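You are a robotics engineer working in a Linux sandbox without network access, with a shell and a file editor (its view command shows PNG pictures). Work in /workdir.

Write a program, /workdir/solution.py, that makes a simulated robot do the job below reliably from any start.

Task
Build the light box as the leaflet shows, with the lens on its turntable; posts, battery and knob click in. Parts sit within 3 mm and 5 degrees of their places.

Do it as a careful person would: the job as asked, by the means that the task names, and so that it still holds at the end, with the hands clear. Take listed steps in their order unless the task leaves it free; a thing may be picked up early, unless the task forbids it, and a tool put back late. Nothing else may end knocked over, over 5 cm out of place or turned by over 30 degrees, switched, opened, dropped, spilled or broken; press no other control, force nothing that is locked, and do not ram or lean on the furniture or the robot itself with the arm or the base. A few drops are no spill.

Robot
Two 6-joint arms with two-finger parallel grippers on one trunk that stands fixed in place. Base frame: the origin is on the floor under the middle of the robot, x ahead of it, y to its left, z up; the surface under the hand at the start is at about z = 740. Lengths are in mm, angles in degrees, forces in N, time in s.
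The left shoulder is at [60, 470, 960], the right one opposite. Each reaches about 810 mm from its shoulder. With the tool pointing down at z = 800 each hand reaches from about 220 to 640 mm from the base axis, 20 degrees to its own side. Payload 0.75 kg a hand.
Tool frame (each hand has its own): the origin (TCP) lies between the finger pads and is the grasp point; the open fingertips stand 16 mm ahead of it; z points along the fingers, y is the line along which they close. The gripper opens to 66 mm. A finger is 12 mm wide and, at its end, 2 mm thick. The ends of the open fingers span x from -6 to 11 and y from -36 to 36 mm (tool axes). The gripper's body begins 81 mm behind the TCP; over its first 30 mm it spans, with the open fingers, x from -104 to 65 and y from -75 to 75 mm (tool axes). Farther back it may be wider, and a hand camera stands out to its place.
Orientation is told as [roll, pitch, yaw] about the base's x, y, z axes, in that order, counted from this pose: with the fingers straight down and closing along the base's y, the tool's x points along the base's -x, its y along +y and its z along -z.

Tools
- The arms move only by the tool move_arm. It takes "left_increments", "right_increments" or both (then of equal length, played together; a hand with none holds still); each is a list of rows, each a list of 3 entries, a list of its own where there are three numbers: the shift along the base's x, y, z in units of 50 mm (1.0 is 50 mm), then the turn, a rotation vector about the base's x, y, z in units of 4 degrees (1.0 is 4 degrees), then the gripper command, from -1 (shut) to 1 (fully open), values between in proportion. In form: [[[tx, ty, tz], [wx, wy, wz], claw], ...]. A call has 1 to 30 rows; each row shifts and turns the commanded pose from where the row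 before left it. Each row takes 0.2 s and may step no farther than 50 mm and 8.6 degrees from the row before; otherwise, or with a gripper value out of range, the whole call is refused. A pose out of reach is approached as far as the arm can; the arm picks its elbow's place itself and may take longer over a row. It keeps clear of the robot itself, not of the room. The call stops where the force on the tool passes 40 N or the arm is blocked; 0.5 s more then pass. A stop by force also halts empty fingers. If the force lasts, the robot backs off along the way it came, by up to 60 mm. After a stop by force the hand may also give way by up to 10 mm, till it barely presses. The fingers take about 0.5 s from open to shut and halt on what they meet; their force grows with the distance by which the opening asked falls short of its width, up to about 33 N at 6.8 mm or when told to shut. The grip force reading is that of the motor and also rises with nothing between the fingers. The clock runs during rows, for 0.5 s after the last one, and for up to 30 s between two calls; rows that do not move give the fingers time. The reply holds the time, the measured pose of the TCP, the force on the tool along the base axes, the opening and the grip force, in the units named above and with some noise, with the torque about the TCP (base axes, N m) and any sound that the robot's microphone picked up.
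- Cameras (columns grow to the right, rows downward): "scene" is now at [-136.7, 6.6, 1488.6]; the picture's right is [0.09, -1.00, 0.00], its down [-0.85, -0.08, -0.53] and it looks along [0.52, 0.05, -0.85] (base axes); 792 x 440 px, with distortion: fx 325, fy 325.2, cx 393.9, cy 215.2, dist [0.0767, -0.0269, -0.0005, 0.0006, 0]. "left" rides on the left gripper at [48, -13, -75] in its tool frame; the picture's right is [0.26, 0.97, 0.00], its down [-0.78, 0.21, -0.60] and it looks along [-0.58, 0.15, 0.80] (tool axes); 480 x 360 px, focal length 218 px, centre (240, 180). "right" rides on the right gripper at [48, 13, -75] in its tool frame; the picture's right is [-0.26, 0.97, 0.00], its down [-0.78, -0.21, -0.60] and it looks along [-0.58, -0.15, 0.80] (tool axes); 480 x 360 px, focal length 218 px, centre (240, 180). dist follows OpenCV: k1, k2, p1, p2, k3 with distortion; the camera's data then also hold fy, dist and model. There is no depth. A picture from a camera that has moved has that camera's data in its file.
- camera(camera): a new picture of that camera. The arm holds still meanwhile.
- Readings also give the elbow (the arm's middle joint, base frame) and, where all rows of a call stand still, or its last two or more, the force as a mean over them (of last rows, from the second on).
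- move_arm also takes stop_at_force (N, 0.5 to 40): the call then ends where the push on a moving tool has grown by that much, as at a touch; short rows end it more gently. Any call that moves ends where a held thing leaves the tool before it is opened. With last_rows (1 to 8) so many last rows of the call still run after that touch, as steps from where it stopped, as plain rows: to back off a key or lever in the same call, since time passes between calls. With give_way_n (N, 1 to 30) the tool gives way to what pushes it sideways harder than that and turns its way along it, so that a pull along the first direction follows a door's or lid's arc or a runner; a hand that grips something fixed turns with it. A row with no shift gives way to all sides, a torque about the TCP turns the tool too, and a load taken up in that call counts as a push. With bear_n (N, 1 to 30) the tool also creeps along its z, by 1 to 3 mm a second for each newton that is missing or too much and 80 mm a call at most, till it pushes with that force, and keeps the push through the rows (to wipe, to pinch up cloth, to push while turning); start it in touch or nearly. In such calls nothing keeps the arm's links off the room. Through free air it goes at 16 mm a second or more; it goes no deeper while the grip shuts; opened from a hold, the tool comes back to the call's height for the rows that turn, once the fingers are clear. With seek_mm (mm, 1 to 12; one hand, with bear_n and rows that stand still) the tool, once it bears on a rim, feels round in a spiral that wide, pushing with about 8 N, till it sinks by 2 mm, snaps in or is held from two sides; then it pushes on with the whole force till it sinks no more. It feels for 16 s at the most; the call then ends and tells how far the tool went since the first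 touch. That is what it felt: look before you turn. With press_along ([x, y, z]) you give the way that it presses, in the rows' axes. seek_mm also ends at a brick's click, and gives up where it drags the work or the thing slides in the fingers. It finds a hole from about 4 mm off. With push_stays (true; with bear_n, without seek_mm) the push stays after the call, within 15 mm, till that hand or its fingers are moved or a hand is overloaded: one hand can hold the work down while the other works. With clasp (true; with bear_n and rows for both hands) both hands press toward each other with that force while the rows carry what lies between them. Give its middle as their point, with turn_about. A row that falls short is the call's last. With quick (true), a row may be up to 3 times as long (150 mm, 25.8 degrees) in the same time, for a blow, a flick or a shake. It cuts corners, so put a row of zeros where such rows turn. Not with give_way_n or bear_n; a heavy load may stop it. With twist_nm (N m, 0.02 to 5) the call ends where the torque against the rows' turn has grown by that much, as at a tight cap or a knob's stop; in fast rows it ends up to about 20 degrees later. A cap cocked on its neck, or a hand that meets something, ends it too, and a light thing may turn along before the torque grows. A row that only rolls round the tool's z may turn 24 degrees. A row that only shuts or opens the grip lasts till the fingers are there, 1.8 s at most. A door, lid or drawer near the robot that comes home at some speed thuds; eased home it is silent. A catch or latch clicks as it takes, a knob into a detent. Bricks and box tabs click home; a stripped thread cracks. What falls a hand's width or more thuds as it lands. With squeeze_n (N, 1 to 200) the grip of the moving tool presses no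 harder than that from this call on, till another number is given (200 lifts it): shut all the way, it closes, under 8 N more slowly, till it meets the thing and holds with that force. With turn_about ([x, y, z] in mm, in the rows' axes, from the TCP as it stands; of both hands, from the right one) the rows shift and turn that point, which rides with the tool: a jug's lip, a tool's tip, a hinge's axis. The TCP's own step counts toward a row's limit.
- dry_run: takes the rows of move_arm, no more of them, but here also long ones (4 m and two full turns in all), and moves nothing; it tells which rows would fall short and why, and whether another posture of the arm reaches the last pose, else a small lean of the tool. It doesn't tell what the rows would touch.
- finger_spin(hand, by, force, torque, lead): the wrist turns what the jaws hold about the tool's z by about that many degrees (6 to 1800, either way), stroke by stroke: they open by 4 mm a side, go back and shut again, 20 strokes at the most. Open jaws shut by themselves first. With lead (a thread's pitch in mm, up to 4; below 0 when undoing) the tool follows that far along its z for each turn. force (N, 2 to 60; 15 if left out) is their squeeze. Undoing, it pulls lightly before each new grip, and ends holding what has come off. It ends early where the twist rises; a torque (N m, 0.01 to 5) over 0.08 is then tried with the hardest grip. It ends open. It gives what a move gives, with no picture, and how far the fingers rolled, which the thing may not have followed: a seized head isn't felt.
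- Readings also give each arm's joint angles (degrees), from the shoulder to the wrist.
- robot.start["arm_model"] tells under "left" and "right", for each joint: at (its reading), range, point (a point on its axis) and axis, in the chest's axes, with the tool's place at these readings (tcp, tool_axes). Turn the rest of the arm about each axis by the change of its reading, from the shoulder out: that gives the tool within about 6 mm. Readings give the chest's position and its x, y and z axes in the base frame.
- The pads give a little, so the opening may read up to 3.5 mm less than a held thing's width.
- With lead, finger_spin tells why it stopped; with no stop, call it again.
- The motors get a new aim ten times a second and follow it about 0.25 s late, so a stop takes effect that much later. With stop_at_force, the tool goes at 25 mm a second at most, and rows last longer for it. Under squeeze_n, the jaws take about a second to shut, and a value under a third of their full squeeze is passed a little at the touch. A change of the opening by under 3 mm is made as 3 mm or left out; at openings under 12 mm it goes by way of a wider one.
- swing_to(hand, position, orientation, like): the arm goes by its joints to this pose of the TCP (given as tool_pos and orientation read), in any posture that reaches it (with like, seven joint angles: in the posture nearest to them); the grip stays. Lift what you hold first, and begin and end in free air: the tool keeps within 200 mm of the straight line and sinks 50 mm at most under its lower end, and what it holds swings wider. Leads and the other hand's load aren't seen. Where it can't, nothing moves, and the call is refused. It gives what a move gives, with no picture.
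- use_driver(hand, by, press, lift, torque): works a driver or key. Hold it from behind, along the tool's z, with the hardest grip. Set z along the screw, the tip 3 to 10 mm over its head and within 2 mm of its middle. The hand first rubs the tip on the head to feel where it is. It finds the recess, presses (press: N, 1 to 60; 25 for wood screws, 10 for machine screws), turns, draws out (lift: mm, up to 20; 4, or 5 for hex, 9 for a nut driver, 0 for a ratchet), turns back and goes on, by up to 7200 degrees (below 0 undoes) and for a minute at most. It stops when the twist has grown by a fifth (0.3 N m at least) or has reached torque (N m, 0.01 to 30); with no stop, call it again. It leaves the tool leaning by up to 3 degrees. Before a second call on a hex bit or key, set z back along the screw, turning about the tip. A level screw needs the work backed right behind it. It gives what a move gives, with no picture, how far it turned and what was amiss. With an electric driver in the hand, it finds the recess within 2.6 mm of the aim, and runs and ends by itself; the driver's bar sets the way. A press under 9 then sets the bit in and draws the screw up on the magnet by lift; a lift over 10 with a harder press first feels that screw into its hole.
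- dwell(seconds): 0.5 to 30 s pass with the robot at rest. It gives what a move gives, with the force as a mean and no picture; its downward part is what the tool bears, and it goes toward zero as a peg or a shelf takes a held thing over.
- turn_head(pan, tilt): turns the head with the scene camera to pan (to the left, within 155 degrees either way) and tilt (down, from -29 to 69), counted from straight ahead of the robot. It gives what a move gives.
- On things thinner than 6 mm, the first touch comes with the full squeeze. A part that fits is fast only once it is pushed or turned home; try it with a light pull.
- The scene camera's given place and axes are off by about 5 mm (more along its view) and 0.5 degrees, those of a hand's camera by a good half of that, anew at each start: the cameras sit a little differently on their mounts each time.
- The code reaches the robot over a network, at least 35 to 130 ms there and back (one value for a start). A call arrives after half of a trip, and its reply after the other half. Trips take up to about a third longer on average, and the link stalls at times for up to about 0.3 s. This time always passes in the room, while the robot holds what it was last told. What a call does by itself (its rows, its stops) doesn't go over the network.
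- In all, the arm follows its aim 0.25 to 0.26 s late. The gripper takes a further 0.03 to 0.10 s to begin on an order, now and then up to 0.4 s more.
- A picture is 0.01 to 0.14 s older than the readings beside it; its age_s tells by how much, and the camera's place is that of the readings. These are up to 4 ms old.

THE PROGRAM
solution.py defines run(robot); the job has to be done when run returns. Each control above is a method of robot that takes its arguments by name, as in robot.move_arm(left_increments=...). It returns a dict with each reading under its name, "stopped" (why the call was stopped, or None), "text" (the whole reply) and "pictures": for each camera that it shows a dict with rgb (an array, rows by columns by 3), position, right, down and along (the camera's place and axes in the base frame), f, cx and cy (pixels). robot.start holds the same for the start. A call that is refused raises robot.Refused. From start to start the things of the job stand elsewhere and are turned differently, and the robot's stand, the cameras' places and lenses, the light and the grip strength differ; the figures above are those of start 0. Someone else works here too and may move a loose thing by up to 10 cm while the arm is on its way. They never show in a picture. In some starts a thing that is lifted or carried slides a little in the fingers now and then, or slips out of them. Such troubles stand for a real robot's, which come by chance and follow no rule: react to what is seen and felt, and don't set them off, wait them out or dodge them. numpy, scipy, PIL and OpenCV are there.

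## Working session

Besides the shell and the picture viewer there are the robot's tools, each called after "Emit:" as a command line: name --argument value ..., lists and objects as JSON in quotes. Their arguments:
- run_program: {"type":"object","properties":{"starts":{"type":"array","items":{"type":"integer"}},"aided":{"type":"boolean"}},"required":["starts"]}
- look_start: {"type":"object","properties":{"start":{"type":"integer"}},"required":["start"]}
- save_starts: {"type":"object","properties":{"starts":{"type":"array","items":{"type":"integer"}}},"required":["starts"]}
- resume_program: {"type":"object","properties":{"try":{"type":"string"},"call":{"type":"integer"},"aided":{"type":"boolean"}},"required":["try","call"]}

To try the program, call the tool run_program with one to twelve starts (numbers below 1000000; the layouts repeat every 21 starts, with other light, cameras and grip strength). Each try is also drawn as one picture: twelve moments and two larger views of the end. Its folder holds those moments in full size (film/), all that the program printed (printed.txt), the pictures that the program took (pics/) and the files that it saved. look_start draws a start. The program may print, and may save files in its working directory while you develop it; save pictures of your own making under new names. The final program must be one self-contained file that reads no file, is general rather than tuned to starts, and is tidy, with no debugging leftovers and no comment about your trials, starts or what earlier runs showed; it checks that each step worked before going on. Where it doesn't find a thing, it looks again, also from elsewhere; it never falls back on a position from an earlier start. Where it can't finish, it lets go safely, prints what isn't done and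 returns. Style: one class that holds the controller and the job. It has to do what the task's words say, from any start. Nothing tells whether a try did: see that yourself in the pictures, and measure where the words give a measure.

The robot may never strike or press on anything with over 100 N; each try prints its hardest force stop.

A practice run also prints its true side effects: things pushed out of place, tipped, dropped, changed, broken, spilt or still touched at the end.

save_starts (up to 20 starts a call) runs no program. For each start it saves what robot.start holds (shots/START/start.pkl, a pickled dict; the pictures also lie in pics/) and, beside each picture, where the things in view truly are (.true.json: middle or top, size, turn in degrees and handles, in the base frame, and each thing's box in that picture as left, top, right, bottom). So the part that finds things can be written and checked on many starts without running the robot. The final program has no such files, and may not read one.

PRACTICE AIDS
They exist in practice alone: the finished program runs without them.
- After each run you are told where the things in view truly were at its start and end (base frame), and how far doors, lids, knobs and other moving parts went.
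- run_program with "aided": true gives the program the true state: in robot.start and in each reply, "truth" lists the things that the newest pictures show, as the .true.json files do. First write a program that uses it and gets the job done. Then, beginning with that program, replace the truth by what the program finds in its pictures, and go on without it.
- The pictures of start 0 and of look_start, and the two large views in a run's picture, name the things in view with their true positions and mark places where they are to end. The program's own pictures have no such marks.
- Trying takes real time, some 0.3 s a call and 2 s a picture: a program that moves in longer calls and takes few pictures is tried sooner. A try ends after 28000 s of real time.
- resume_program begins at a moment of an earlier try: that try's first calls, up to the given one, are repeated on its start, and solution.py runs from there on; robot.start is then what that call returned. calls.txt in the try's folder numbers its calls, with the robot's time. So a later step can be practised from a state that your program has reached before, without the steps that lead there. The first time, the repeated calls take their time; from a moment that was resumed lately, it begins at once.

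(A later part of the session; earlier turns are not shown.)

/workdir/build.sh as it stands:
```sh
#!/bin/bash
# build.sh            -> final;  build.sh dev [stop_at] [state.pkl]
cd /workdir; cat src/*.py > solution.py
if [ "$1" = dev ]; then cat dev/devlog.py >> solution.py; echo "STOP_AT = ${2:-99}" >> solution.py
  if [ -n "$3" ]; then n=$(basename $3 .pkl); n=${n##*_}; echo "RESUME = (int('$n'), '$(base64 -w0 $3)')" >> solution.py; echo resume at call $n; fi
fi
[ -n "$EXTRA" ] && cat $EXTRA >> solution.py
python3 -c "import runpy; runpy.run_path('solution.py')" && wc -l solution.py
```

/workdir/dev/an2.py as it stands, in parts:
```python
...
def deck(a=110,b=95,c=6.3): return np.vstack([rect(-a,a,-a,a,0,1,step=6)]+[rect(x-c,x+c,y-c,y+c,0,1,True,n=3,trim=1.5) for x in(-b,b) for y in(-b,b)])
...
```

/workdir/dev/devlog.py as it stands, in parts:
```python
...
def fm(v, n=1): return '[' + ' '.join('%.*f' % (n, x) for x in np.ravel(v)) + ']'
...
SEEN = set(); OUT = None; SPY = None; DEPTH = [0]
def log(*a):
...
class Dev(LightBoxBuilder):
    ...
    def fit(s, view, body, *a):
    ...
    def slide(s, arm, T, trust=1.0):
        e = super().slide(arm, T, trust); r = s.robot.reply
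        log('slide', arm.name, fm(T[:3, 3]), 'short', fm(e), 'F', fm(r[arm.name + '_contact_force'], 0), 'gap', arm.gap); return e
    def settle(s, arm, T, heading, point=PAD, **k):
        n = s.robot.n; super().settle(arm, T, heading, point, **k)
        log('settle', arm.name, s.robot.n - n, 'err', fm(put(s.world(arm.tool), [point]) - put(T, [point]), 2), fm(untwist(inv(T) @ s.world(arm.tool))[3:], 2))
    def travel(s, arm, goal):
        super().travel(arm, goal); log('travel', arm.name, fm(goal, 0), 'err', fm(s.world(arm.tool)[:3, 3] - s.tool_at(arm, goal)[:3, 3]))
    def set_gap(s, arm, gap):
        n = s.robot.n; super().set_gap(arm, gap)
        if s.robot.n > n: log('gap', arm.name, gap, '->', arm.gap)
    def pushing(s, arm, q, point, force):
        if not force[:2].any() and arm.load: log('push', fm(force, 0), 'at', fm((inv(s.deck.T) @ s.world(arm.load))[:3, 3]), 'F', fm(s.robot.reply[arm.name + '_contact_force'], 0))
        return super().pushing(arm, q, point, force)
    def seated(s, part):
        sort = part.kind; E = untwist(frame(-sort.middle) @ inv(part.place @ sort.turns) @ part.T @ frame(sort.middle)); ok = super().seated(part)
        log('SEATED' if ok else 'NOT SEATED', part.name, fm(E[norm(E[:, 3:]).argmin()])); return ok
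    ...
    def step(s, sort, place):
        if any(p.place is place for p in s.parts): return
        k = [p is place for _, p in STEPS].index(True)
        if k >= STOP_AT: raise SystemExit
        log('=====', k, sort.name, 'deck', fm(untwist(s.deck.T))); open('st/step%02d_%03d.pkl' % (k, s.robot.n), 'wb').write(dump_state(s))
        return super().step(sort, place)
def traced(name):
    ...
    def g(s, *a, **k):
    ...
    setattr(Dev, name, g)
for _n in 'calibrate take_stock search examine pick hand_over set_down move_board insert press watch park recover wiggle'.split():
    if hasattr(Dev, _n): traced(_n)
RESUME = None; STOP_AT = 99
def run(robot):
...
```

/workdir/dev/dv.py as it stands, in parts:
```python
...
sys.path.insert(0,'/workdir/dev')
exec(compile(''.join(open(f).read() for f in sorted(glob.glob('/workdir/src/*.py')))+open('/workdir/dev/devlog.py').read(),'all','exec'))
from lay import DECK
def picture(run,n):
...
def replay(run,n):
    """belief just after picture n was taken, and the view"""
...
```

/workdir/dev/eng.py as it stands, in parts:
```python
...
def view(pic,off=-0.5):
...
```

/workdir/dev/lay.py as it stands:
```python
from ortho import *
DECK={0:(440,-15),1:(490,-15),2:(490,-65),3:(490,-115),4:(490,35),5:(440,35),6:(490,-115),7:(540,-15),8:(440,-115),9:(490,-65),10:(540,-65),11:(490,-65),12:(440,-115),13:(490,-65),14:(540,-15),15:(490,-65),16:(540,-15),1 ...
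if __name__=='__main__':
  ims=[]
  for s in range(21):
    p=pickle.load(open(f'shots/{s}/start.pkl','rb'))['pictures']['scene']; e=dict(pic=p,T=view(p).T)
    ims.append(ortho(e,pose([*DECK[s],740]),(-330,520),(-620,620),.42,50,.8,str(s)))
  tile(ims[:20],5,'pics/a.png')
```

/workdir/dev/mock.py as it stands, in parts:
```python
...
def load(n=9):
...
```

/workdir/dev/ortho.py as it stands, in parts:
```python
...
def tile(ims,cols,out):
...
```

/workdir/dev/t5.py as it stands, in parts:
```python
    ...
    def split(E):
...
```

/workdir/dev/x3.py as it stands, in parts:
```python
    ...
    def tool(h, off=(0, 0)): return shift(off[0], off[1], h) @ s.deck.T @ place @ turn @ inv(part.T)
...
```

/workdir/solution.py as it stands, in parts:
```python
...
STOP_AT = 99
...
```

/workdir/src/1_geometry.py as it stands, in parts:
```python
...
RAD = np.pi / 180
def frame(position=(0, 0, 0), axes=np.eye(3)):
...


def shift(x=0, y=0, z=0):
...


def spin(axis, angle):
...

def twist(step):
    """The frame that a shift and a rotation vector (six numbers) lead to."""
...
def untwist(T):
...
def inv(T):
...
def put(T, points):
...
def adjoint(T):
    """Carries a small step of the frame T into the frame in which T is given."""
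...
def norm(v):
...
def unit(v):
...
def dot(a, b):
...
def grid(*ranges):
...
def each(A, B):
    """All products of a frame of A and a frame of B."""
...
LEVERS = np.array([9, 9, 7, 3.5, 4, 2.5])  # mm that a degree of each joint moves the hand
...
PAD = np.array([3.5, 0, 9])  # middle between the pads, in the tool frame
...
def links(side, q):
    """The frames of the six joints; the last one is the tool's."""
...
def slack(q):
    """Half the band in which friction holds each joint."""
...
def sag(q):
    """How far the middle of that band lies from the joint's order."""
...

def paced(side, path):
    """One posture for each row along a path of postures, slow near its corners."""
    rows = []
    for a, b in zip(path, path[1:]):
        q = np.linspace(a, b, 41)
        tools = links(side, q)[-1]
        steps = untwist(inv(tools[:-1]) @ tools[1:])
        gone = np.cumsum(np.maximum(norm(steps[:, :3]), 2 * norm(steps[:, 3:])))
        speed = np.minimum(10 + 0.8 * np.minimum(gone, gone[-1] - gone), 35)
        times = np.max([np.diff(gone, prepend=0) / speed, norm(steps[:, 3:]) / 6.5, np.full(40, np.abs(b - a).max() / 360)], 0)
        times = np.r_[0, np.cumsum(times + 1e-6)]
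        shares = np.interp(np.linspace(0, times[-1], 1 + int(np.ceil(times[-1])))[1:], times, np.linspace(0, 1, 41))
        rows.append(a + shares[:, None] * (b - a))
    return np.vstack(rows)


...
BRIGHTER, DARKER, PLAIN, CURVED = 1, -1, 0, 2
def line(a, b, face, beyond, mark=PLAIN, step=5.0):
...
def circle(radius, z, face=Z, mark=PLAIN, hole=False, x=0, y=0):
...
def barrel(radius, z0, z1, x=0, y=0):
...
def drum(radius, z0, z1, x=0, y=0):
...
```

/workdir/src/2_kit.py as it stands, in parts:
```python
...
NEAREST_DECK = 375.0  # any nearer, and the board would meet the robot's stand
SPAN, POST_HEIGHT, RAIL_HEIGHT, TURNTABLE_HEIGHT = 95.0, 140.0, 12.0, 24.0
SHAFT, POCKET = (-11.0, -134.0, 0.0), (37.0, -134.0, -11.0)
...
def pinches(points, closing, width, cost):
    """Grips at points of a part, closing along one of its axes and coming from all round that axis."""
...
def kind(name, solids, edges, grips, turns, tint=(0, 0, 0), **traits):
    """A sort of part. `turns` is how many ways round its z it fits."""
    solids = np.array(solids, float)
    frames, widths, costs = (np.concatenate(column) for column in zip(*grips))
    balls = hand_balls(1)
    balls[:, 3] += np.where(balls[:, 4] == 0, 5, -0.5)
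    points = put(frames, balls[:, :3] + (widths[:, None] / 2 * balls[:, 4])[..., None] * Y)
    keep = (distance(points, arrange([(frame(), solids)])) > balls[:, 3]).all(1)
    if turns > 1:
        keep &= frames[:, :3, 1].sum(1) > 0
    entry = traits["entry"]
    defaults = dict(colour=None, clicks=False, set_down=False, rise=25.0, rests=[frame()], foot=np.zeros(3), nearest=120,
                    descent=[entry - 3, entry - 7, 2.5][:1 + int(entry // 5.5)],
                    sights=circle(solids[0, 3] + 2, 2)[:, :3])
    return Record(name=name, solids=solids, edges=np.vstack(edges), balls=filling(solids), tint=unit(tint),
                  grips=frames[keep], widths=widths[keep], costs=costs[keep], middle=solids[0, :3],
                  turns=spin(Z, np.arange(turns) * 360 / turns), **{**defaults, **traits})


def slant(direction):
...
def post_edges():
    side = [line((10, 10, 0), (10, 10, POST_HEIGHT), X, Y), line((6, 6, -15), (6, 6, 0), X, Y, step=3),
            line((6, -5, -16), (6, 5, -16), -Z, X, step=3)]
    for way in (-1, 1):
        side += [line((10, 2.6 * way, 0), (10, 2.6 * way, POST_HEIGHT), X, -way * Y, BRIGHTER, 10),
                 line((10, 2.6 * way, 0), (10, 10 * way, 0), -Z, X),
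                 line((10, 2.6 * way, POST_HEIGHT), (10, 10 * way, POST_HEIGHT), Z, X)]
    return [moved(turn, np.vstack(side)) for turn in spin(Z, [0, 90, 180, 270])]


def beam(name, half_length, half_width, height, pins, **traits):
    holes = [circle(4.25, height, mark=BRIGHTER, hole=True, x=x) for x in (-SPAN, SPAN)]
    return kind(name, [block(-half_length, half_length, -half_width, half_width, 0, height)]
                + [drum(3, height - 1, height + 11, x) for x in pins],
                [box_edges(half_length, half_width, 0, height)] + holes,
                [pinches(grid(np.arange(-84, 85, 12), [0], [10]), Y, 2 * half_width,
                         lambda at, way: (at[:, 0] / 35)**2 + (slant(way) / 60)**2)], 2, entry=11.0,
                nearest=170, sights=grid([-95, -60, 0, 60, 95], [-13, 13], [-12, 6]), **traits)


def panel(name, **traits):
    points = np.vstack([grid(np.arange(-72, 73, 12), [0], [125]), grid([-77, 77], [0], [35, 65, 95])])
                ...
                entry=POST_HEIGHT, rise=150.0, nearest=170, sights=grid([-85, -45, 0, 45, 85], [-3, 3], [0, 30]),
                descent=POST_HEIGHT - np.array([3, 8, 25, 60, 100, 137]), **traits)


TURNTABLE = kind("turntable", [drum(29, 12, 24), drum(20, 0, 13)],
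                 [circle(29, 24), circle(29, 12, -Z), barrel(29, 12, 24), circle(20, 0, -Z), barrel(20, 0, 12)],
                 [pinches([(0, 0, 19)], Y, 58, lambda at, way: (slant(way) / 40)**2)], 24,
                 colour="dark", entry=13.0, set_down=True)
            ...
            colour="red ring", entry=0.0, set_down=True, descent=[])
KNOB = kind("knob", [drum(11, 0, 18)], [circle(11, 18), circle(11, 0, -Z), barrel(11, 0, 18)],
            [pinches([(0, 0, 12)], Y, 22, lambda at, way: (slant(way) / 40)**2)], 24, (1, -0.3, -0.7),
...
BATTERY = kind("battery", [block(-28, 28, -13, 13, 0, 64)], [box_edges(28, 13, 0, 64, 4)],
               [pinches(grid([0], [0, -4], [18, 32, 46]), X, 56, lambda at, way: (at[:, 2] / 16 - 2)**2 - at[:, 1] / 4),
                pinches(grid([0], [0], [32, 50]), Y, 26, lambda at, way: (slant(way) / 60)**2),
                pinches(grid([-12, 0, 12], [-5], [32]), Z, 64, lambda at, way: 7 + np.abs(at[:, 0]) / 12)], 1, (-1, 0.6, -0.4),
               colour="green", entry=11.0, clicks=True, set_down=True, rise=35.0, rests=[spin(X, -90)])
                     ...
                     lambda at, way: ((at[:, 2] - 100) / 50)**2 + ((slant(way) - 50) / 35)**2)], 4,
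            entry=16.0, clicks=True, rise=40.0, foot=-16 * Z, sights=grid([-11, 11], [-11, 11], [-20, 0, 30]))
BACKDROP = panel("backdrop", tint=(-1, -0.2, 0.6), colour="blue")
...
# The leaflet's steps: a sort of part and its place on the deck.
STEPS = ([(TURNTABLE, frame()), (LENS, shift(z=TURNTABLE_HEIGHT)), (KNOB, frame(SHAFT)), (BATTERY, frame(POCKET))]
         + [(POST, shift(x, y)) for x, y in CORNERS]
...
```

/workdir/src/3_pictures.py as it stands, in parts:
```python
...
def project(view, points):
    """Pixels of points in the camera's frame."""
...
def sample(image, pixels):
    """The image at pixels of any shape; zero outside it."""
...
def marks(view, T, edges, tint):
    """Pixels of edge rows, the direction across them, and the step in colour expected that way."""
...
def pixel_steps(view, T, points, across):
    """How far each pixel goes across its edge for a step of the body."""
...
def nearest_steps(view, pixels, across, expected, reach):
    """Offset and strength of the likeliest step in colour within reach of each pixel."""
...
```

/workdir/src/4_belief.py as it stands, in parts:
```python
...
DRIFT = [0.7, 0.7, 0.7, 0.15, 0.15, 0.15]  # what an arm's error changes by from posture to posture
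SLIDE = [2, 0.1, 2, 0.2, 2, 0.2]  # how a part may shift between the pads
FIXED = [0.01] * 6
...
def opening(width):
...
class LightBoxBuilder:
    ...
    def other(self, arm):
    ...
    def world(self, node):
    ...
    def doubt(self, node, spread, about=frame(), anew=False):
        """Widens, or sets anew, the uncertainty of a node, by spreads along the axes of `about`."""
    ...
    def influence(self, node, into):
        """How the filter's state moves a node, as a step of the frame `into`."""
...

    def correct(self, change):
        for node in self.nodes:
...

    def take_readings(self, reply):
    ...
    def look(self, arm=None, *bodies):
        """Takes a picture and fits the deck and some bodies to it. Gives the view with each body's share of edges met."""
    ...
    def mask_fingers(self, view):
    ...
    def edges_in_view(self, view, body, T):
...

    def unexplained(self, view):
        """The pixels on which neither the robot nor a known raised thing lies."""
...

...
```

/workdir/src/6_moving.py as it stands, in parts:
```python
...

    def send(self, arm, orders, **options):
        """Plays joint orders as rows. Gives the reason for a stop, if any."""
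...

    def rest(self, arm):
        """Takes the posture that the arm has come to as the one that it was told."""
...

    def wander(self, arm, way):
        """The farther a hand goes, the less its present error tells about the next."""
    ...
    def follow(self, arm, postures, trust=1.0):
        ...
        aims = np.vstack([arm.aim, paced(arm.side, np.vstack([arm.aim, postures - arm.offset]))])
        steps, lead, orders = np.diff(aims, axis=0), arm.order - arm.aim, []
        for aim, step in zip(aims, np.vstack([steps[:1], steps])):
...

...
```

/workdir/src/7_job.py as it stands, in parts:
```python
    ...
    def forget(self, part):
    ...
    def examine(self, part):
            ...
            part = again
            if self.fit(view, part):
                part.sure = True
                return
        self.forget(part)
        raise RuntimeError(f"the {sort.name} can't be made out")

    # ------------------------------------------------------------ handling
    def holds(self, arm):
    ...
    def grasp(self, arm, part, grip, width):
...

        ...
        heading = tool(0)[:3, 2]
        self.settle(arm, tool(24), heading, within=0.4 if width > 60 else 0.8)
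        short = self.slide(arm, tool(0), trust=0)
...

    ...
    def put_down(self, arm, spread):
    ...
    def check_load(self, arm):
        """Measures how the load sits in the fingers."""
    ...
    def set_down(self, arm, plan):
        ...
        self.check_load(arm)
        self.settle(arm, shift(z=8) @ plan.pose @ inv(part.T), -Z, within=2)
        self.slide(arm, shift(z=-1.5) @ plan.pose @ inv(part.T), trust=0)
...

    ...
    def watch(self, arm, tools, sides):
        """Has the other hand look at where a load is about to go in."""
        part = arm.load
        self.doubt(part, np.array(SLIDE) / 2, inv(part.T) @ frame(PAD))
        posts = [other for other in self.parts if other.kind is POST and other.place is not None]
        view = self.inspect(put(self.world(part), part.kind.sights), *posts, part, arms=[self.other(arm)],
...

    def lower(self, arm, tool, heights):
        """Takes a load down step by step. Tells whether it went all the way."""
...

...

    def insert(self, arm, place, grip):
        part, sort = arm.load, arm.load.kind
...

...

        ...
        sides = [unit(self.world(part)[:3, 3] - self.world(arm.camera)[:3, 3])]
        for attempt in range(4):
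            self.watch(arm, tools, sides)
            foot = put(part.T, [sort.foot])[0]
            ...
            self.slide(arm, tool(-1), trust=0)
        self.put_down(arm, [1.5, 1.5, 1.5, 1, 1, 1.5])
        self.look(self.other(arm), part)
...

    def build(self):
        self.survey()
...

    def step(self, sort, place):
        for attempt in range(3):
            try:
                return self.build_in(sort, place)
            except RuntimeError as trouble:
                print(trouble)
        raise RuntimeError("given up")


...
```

View /tmp/a.png

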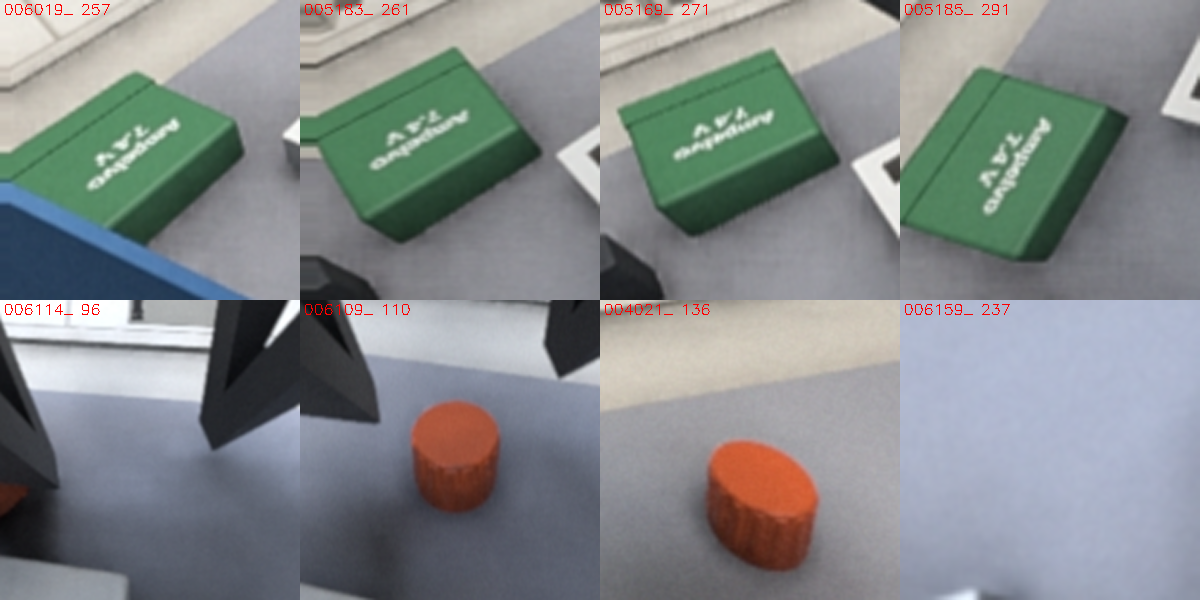

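```bash
cd /workdir; cat > dev/model.py <<'E'
"""shared-parameter fit of an edge model over several pictures"""
from dv import *
import dv
dv.log=lambda *a:None
def grab(run,n,name):
    b,v=replay(run,n); v.dots=[]
    if v.arm: b.mask_fingers(v)
    eye=b.world(v.camera); ps=[p for p in b.parts if p.name.startswith(name)]
    p=min(ps,key=lambda p:norm(put(b.world(p),[p.kind.middle])[0]-put(eye,[[0,0,120]])[0]))
    b.fit(v,b.deck); b.fit(v,p,0); return b,v,p
def solve(shots,make,x0,names,tint=np.zeros(3),out=None,sd=1.5,pose=(2,2,2,2,2,2)):
    S=[grab(*s) for s in shots]; x=np.array(x0,float); Ts=[inv(b.world(v.camera))@b.world(p) for b,v,p in S]; n=len(x)
    for it,reach in enumerate((3,3,3,2,2,2,2)):
        E=np.vstack(make(*x)); dE=[(np.vstack(make(*(x+1e-3*np.eye(n)[k])))[:,:3]-E[:,:3])/1e-3 for k in range(n)]
        H=np.zeros((n+6*len(S),)*2); g=np.zeros(len(H)); H[:n,:n]=np.eye(n)/sd**2; g[:n]=(x0-x)/sd**2; mets=[]; keep=[]
        for i,((b,v,p),T) in enumerate(zip(S,Ts)):
            p.edges=np.c_[E,np.arange(len(E))]; e=b.edges_in_view(v,p,T); idx=e[:,13].astype(int); e=e[:,:13]
            px,ac,ex=marks(v,T,e,unit(tint)); off,st=nearest_steps(v,px,ac,ex,reach); J6=pixel_steps(v,T,e[:,:3],ac)
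            J=np.zeros((len(e),len(H))); J[:,n+6*i:n+6*i+6]=J6
            for k in range(n): J[:,k]=dot(J6[:,:3],dE[k][idx])
            w=np.minimum(st/10,1)/(1+(off/(.4*reach))**2)**2/.5**2; H+=J.T@(J*w[:,None]); g+=J.T@(w*off); sl=slice(n+6*i,n+6*i+6); H[sl,sl]+=np.diag(1/np.square(pose))
            good=(st>3)&(np.abs(off)<.8); mets.append(good.mean()); keep.append((px,good))
        d=np.linalg.solve(H,g); x+=d[:n]; Ts=[T@twist(d[n+6*i:n+6*i+6]) for i,T in enumerate(Ts)]
    print(', '.join('%s %.2f(%.2f)'%t for t in zip(names.split(),x,np.sqrt(np.diag(np.linalg.inv(H))[:n]))),'met',fm(mets,2))
    if out:
        ims=[]; size=330
        for (b,v,p),(px,good),s in zip(S,keep,shots):
            c=((px.min(0)+px.max(0))/2).round(); half=int(np.ptp(px,axis=0).max()*.62)+3; z=size/(2*half+1)
            im=cv2.getRectSubPix(np.ascontiguousarray(picture(*s[:2])[1]['rgb'][...,::-1]),(2*half+1,)*2,tuple(map(float,c))); im=cv2.resize((255*(im/255)**.6).astype(np.uint8),(size,size),interpolation=cv2.INTER_CUBIC)
            for q,k in zip(px,good): cv2.circle(im,tuple(((q-c+half+.5)*z-.5).round().astype(int).tolist()),1,(0,255,0) if k else (255,0,255),-1)
            im=np.ascontiguousarray(im[::-1,::-1]); cv2.putText(im,str(s[1]),(3,14),0,.5,(0,0,255),1); ims.append(im)
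        while len(ims)%4: ims.append(ims[0]*0)
        cv2.imwrite(out,np.vstack([np.hstack(ims[i:i+4]) for i in range(0,len(ims),4)]))
    return x
def ring(r,z,face=Z,n=40,mark=PLAIN):
    t=spin(Z,np.arange(n)*360/n); o,a=t[:,:3,0],t[:,:3,1]
    return np.hstack([o*r+[0,0,z],a,o if face is None else np.tile(face,(n,1)),o,np.full((n,1),mark)])
def bar(r,z0,z1,n=4):
    e=barrel(20,0,3*n); return np.c_[e[:,:2]*r/20,z0+e[:,2]*(z1-z0)/(3*n),e[:,3:]]
E
cat > dev/m5.py <<'E'
from model import *
R='008_start0'
solve([(R,n,'turn') for n in (22,24,34,49,55,69,76,109,144,145)],lambda z1,r2,z0,r3:[ring(29,24),ring(29,z1,-Z),bar(29,z1,24),ring(r2,z0,-Z),bar(r3,z0,z1)],[12,20,0,20],'z1 r2 z0 r3',tint=(-1,-1,-1),out='/tmp/b.png')
solve([(R,n,'lens') for n in (152,154,166,172,182,183)],lambda r1,a,b,r2,r3,z3:[ring(r1,46),ring(24.4,a,None),ring(24.4,b,None),bar(r2,16,32,6),ring(r3,z3,-Z)],[24,42,36,24.4,21,2],'r1 a b r2 r3 z3',out='/tmp/c.png',sd=3)
cv2.imwrite('/tmp/a.png',np.vstack([cv2.imread('/tmp/b.png')[:660],cv2.imread('/tmp/c.png')]))
E
cd dev; python3 m5.py; grep -o '"red ringed lens[^}]*' ../shots/0/pics/000_scene.true.json
```

```text
z1 13.40(0.12), r2 17.23(0.27), z0 0.42(0.21), r3 17.86(0.35) met [0.87 0.73 0.90 0.87 0.78 0.84 0.84 0.88 0.88 0.93]
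r1 23.46(0.07), a 40.01(0.19), b 39.75(0.22), r2 24.04(0.09), r3 20.52(0.21), z3 0.76(0.43) met [0.38 0.89 0.82 0.81 0.81 0.87]
"red ringed lens", "centre": [316.0, -373.0, 771.0], "size": [49.0, 49.0, 46.0], "yaw": -4.0, "tilt": 0, "foot_top_z": [748.0, 794.0], "box": [548, 205, 578, 231]
```

View /tmp/a.png

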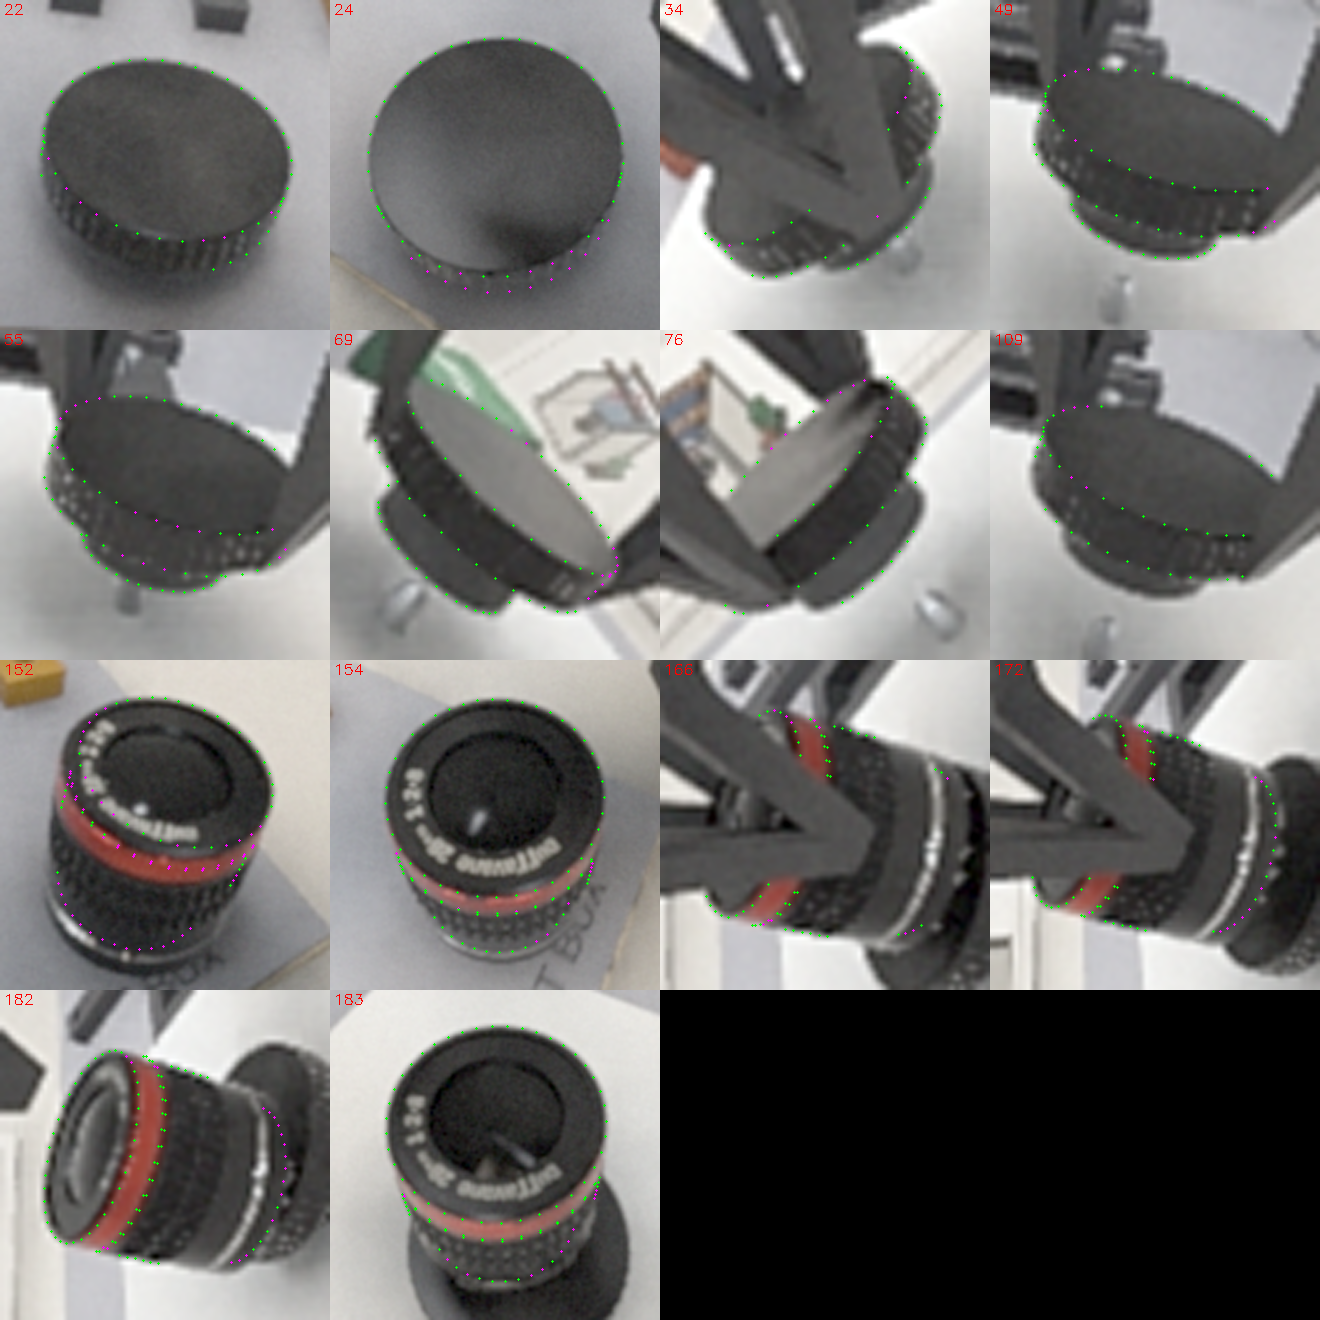

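```bash
cd /workdir/dev; cat > m5.py <<'E'
from model import *
R='008_start0'
solve([(R,n,'lens') for n in (154,162,164,166,172,182,183,185)],lambda r1,a,b,r2,z3:[ring(r1,46),ring(24.4,a,mark=DARKER),ring(24.4,b,mark=BRIGHTER),bar(r2,16,32,6),ring(23,z3,mark=DARKER)],[23,44.5,39,24.1,7],'r1 a b r2 z3',out='/tmp/a.png',sd=2,tint=(-1,-1,-1))
E
python3 m5.py
```

```text
r1 24.28(0.03), a 45.90(0.06), b 38.55(0.12), r2 24.69(0.06), z3 8.86(0.19) met [0.67 0.59 0.55 0.85 0.87 0.92 0.69 0.64]
```

View /tmp/a.png

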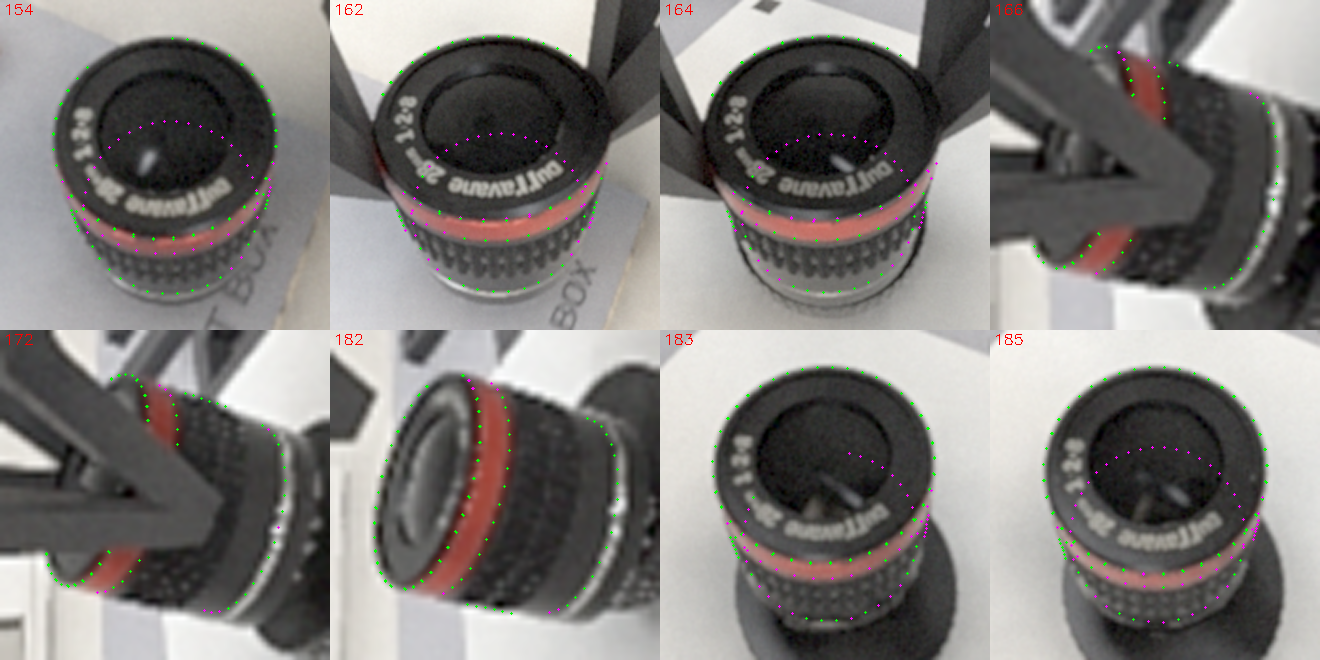

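```bash
cd /workdir; python3 - <<'E'
def sub(p,*pairs):
    s=open(p).read()
    for a,b in pairs:
        if isinstance(a,tuple):
            i=s.index(a[0]); j=s.index(a[1],i); s=s[:i]+b+s[j:]
        else:
            assert s.count(a)==1,(p,a,s.count(a)); s=s.replace(a,b)
    open(p,'w').write(s)
open('dev/ed.py','w').write('''def sub(p,*pairs):
    p='/workdir/src/'+[f for f in __import__('os').listdir('/workdir/src') if f.startswith(str(p))][0] if isinstance(p,int) else p
    s=open(p).read()
    for a,b in pairs:
        if isinstance(a,tuple):
            assert s.count(a[0])==1,(p,a,s.count(a[0])); i=s.index(a[0]); j=s.index(a[1],i+1) if a[1] else len(s); s=s[:i]+b+s[j:]
        else:
            assert s.count(a)==1,(p,a,s.count(a)); s=s.replace(a,b)
    open(p,'w').write(s)
''')
E
cat > /tmp/e.py <<'E'
import sys; sys.path.insert(0,'/workdir/dev')
from ed import sub
sub(2,
(('    entry = traits["entry"]','    return Record(name'),'''    defaults = dict(colour=None, clicks=False, set_down=False, rise=25.0, rests=[frame()], feet=np.zeros((1, 3)),
                    play=2.0, nearest=120, sights=circle(solids[0, 3] + 2, 2)[:, :3])
'''),
('''2, entry=11.0,
                nearest=170,''','''2, entry=11.0,
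                feet=grid([-SPAN, SPAN], [0], [0]), play=2.4, nearest=170,'''),
('''descent=POST_HEIGHT - np.array([3, 8, 25, 60, 100, 137]), **traits)''','''feet=grid([-87, 87], [0], [0]), play=1.3, **traits)'''),
(('TURNTABLE = kind(','KNOB = kind('),'''TURNTABLE = kind("turntable", [drum(29, 13.5, 24), drum(17.5, 0, 14)],
                 [circle(29, 24), circle(29, 13.5, -Z), barrel(29, 13.5, 24), circle(17.5, 0.3, -Z), barrel(17.5, 0, 13)],
                 [pinches([(0, 0, 19)], Y, 58, lambda at, way: (slant(way) / 40)**2)], 24, (-1, -1, -1),
                 colour="dark", entry=11.0, set_down=True)
LENS = kind("lens", [drum(24.4, 0, 46)], [circle(24.2, 44.2), circle(24.4, 37.5, mark=BRIGHTER), barrel(24.4, 14, 34)],
            [pinches([(0, 0, 28), (0, 0, 36)], Y, 49, lambda at, way: (slant(way) / 40)**2)], 24, (-1, -1, -1),
            colour="red ring", entry=0.0, set_down=True)
'''),
('foot=-16 * Z,','feet=grid([0], [0], [-16]),'),
('TURNTABLE_HEIGHT = 95.0, 140.0, 12.0, 24.0','TURNTABLE_TOP = 95.0, 140.0, 12.0, 26.0'),
('[(TURNTABLE, frame()), (LENS, shift(z=TURNTABLE_HEIGHT))','[(TURNTABLE, shift(z=TURNTABLE_TOP - 24)), (LENS, shift(z=TURNTABLE_TOP))'),
('''    side = [line((10, 10, 0), (10, 10, POST_HEIGHT), X, Y), line((6, 6, -15), (6, 6, 0), X, Y, step=3),
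            line((6, -5, -16), (6, 5, -16), -Z, X, step=3)]''','''    side = [line((10, 10, 0), (10, 10, POST_HEIGHT), X, Y), line((6, 6, -14), (6, 6, 0), X, Y, step=3)]'''),
)
sub(4,('SLIDE = [2, 0.1, 2, 0.2, 2, 0.2]','SLIDE = [2, 0.5, 2, 0.4, 2, 0.4]'),
('''    def correct(self, change):''','''    def uncertainty(self, part):
        """How far a part's feet may lie, on the level, from where they are thought to be over the deck."""
        spreads = []
        for foot in frame(put(self.world(part), part.kind.feet)):
            A = (self.influence(part, foot) - self.influence(self.deck, foot))[:2]
            spreads.append(np.linalg.eigvalsh(A @ self.cov @ A.T)[-1])
        return np.sqrt(max(spreads))

    def correct(self, change):'''),
('''    def unexplained(self, view):''','''    def turn_battery(self, view, part):
        """Tells the battery's ends apart by the seam near its foot, and its faces by the white label."""
        def marks_seen(T):
            to_camera = inv(self.world(view.camera)) @ self.world(part.parent) @ T
            way = np.sign(inv(to_camera)[1, 3])
            points = grid(np.arange(4, 60, 0.5), [13 * way], np.arange(-20, 21, 2))[:, ::-1]
            face = np.log(sample(view.image.sum(2), project(view, put(to_camera, points))) + 30).reshape(-1, 21)
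            rows = np.median(face, 1)
            seam = max(min(rows[k - 4], rows[k + 4]) - rows[k] for k in range(8, 17))
            return seam + 0.1 * ((np.percentile(face, 97) - np.median(face) > 0.3) == (way < 0))

        middle = frame(part.kind.middle)
        turns = middle @ each(spin(Y, [0, 90, 180, 270]), spin(Z, [0, 180])) @ inv(middle)
        turn = max(turns, key=lambda turn: marks_seen(part.T @ turn))
        part.T, carry = part.T @ turn, adjoint(inv(turn))
        self.cov[part.at] = carry @ self.cov[part.at]
        self.cov[:, part.at] = self.cov[:, part.at] @ carry.T

    def unexplained(self, view):'''))
sub(6,
(('    def send(','    def rest('),'''    def send(self, arm, orders):
        """Plays joint orders as rows. Gives the reason for a stop, if any."""
        q = [arm.order]
        for order in orders:
            q += list(np.linspace(q[-1], order, 2 + int(strides(arm.side, np.array([q[-1], order]))[0] / 0.9))[1:])
        for at in range(0, len(q) - 1, 30):
            some = np.array(q[at:at + 31])
            poses = links(arm.side, some - sag(some))[-1]
            shifts, turns = np.diff(poses[:, :3, 3], axis=0), untwist(poses[1:] @ inv(poses[:-1]))[:, 3:]
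            rows = [[(by / 50).tolist(), (turn / 4).tolist(), arm.claw] for by, turn in zip(shifts, turns)]
            reply = self.robot.move_arm(**{arm.name + "_increments": rows})
            before, arm.order = arm.read, some[-1]
            self.take_readings(reply)
            self.wander(arm, norm((arm.read - before) * LEVERS))
            self.clicks += "click" in str(reply.get("sound") or "")
            if reply["stopped"]:
                self.rest(arm)
                return reply["stopped"]
        return None

'''),
('''        steps, lead, orders = np.diff(aims, axis=0), arm.order - arm.aim, []''','''        steps, lead, orders = np.diff(aims, axis=0), np.clip(arm.order - arm.aim, -slack(arm.aim), slack(arm.aim)), []'''),
(('    def settle(','    def pushing('),'''    def settle(self, arm, T, heading, points, within):
        """Arrives at T along a heading, again till points of the tool lie within a distance of their lines."""
        for again in range(4):
            if again:
                self.slide(arm, frame(-5 * heading) @ T, 0)
            self.slide(arm, T, 0.6)
            if norm(np.cross(put(self.world(arm.tool), points) - put(T, points), heading)).max() < within:
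                return

'''),
('''    def set_gap(''','''    def bear_down(self, arm, T, force):
        """Pushes the load straight down, the tool being at T."""
        q, foot = self.solve(arm, T), put(T @ arm.load.T, arm.load.kind.feet).mean(0)
        stopped = self.send(arm, [q - arm.offset + self.pushing(arm, q, foot, -force * Z)] * 3)
        arm.aim = arm.read
        return stopped

    def set_gap('''))
sub(1,('def paced(side, path):','''def strides(side, q):
    """The steps between postures, as shares of the most that one row may take."""
    tools = links(side, q)[-1]
    steps = untwist(inv(tools[:-1]) @ tools[1:])
    return np.maximum(norm(steps[:, :3]) / 50, norm(steps[:, 3:]) / 8.6)


def paced(side, path):'''),
(('        tools = links(side, q)[-1]\n        steps = untwist(inv(tools[:-1]) @ tools[1:])\n        gone','        times = np.r_'),'''        steps = strides(side, q)
        gone = np.cumsum(steps)
        speed = np.minimum(0.2 + 0.8 * np.minimum(gone, gone[-1] - gone), 0.72)
        times = np.maximum(steps / speed, np.abs(b - a).max() / 360)
'''))
sub(7,
('''            if self.fit(view, part):
                part.sure = True
''','''            if self.fit(view, part):
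                if sort is BATTERY:
                    self.turn_battery(view, part)
                    self.fit(view, part)
                part.sure = True
'''),
('''self.settle(arm, tool(24), heading, within=0.4 if width > 60 else 0.8)''','''self.settle(arm, tool(24), heading, [PAD], (opening(width) - width) / 4)'''),
('''self.settle(arm, shift(z=8) @ plan.pose @ inv(part.T), -Z, within=2)''','''self.slide(arm, shift(z=8) @ plan.pose @ inv(part.T))'''),
(('    def lower(','    def insert('),'''    def lower(self, arm, place, tool):
        """Takes a load down into its place, pushing where it sticks. Tells whether it went all the way."""
        def height():
            return (inv(self.deck.T @ place) @ self.world(arm.load))[2, 3]

        sort, force = arm.load.kind, 0
        while (before := height()) > (4 if sort.clicks else 1.5):
            if force:
                self.bear_down(arm, tool(before), force)
                going = height() < before - 1.2
            else:
                goal = max(before - np.clip(sort.entry - before, 4.5, 40), 0)
                self.slide(arm, tool(goal), 0)
                going = height() < goal + 1.5 + (before - goal) / 15
                arm.aim = arm.read
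            force = 0 if going else force + 6
            if force > 18:
                return False
        return True

    def press(self, arm, tool):
        """Pushes a load that is nearly home, harder each time, till it clicks."""
        clicks = self.clicks
        for force in (12, 20, 28, 36):
            if self.bear_down(arm, tool, force) or self.clicks > clicks:
                break
        self.doubt(self.deck, [1, 1, 0.01, 0.01, 0.01, 0.2])

'''),
(('        for attempt in range(4):\n            self.watch','        self.put_down(arm, [1.5'),'''        for attempt in range(8):
            for views in range(3):
                if self.uncertainty(part) > sort.play / 4 or views == attempt % 2 == 0:
                    self.watch(arm, tools, sides)
            self.slide(arm, tool(sort.entry + 9), 0.8)
            self.look(self.other(arm), part)
            self.settle(arm, tool(sort.entry + 3.5), -Z, put(part.T, sort.feet), sort.play / 2)
            if self.lower(arm, place, tool):
                break
            self.slide(arm, tool(hover), 0.5)
            self.doubt(self.deck, [0.7, 0.7, 0.01, 0.01, 0.01, 0.15])
            self.check_load(arm)
            self.look(self.other(arm), part)
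        else:
            raise RuntimeError(f"the {sort.name} does not go in")
        if sort.clicks:
            self.press(arm, tool(1))
        else:
            self.slide(arm, tool(-1.5), 0)
'''),
('''        self.doubt(part, np.array(SLIDE) / 2, inv(part.T) @ frame(PAD))
''',''),
('''                print(trouble)
''','''                print(trouble)
                self.recover()
'''),
('''    def build(self):''','''    def recover(self):
        """Gets the hands clear after trouble and drops what is no longer known."""
        for arm in self.arms:
            self.rest(arm)
            if arm.load and not self.holds(arm):
                self.forget(arm.load)
                arm.load = None

    def build(self):'''),
('for attempt in range(3):\n            try','for attempt in range(4):\n            try'))
sub('/workdir/dev/devlog.py',
(('    def settle(','    def travel('),'''    def settle(s, arm, T, heading, points, within):
        n = s.robot.n; super().settle(arm, T, heading, points, within)
        log('settle', arm.name, s.robot.n - n, 'err', fm(put(s.world(arm.tool), points) - put(T, points), 2), fm(untwist(inv(T) @ s.world(arm.tool))[3:], 2))
    def where(s, arm):
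        if not arm.load: return ''
        return 'feet' + fm(put(inv(s.deck.T) @ s.world(arm.load), arm.load.kind.feet))
'''),
("'gap', arm.gap); return e","'gap', arm.gap, s.where(arm)); return e"),
(('    def pushing(','    def seated('),'''    def bear_down(s, arm, T, force):
        out = super().bear_down(arm, T, force); r = s.robot.reply
        log('bear', force, s.where(arm), 'F', fm(r[arm.name + '_contact_force'], 0), 'gap', arm.gap)
        pickle.dump((arm.side, arm.order, arm.read, r[arm.name + '_contact_force'], r[arm.name + '_torque']), open('bear.pkl', 'ab')); return out
    def uncertainty(s, part):
        u = super().uncertainty(part)
        if getattr(s, 'told', None) != u: log('uncertainty %.2f' % u)
        s.told = u; return u
    def turn_battery(s, view, part):
        T = part.T; super().turn_battery(view, part); log('battery turn', fm(untwist(inv(T) @ part.T)[3:], 0), 'top yaw %.0f' % (np.arctan2(part.T[1, 2], part.T[0, 2]) / RAD), [x['yaw'] for x in s.robot.truth or [] if 'batt' in x['name']])
'''),
("            pass\n","            new = set(out) - SEEN - set(s.start); SEEN.update(new)\n            if new: log('new keys', new, [out[k] for k in new if k not in ('truth', 'pictures', 'text')])\n"),
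("insert press watch","insert watch"))
E
python3 /tmp/e.py; ./build.sh dev 8
```

```text
1782 solution.py
```

```bash
cd /workdir; sed -i 's/> (4 if sort.clicks else 1.5):/> (4 if sort.clicks else 2):/' src/7_job.py; python3 - <<'E'
import sys; sys.path.insert(0,'/workdir/dev')
from ed import sub
sub('/workdir/dev/devlog.py',
("        if k >= STOP_AT: raise SystemExit\n","        if k >= STOP_AT: raise SystemExit\n        if k not in ONLY.get(tuple(s.robot.start['left_tool_pos']), [k]): return\n"),
("RESUME = None; STOP_AT = 99","RESUME = None; STOP_AT = 99; ONLY = {}"))
E
cat > dev/only.py <<'E'
# only.py start=steps ... -> /tmp/only.py
import sys,pickle
d={tuple(pickle.load(open(f'/workdir/shots/{a.split("=")[0]}/start.pkl','rb'))['left_tool_pos']):[int(c,16) for c in a.split('=')[1]] for a in sys.argv[1:]}
open('/tmp/only.py','w').write('ONLY = %r\n'%d)
E
python3 dev/only.py 0=0123 7=0123 12=456789a 17=4567bcde; cat /tmp/only.py; EXTRA=/tmp/only.py ./build.sh dev
```

```text
ONLY = {(364.1, 205.0, 1043.0): [0, 1, 2, 3], (321.4, 722.4, 1073.2): [0, 1, 2, 3], (286.4, 29.6, 1035.1): [4, 5, 6, 7, 8, 9, 10], (351.0, 27.6, 1004.8): [4, 5, 6, 7, 11, 12, 13, 14]}
1784 solution.py
```

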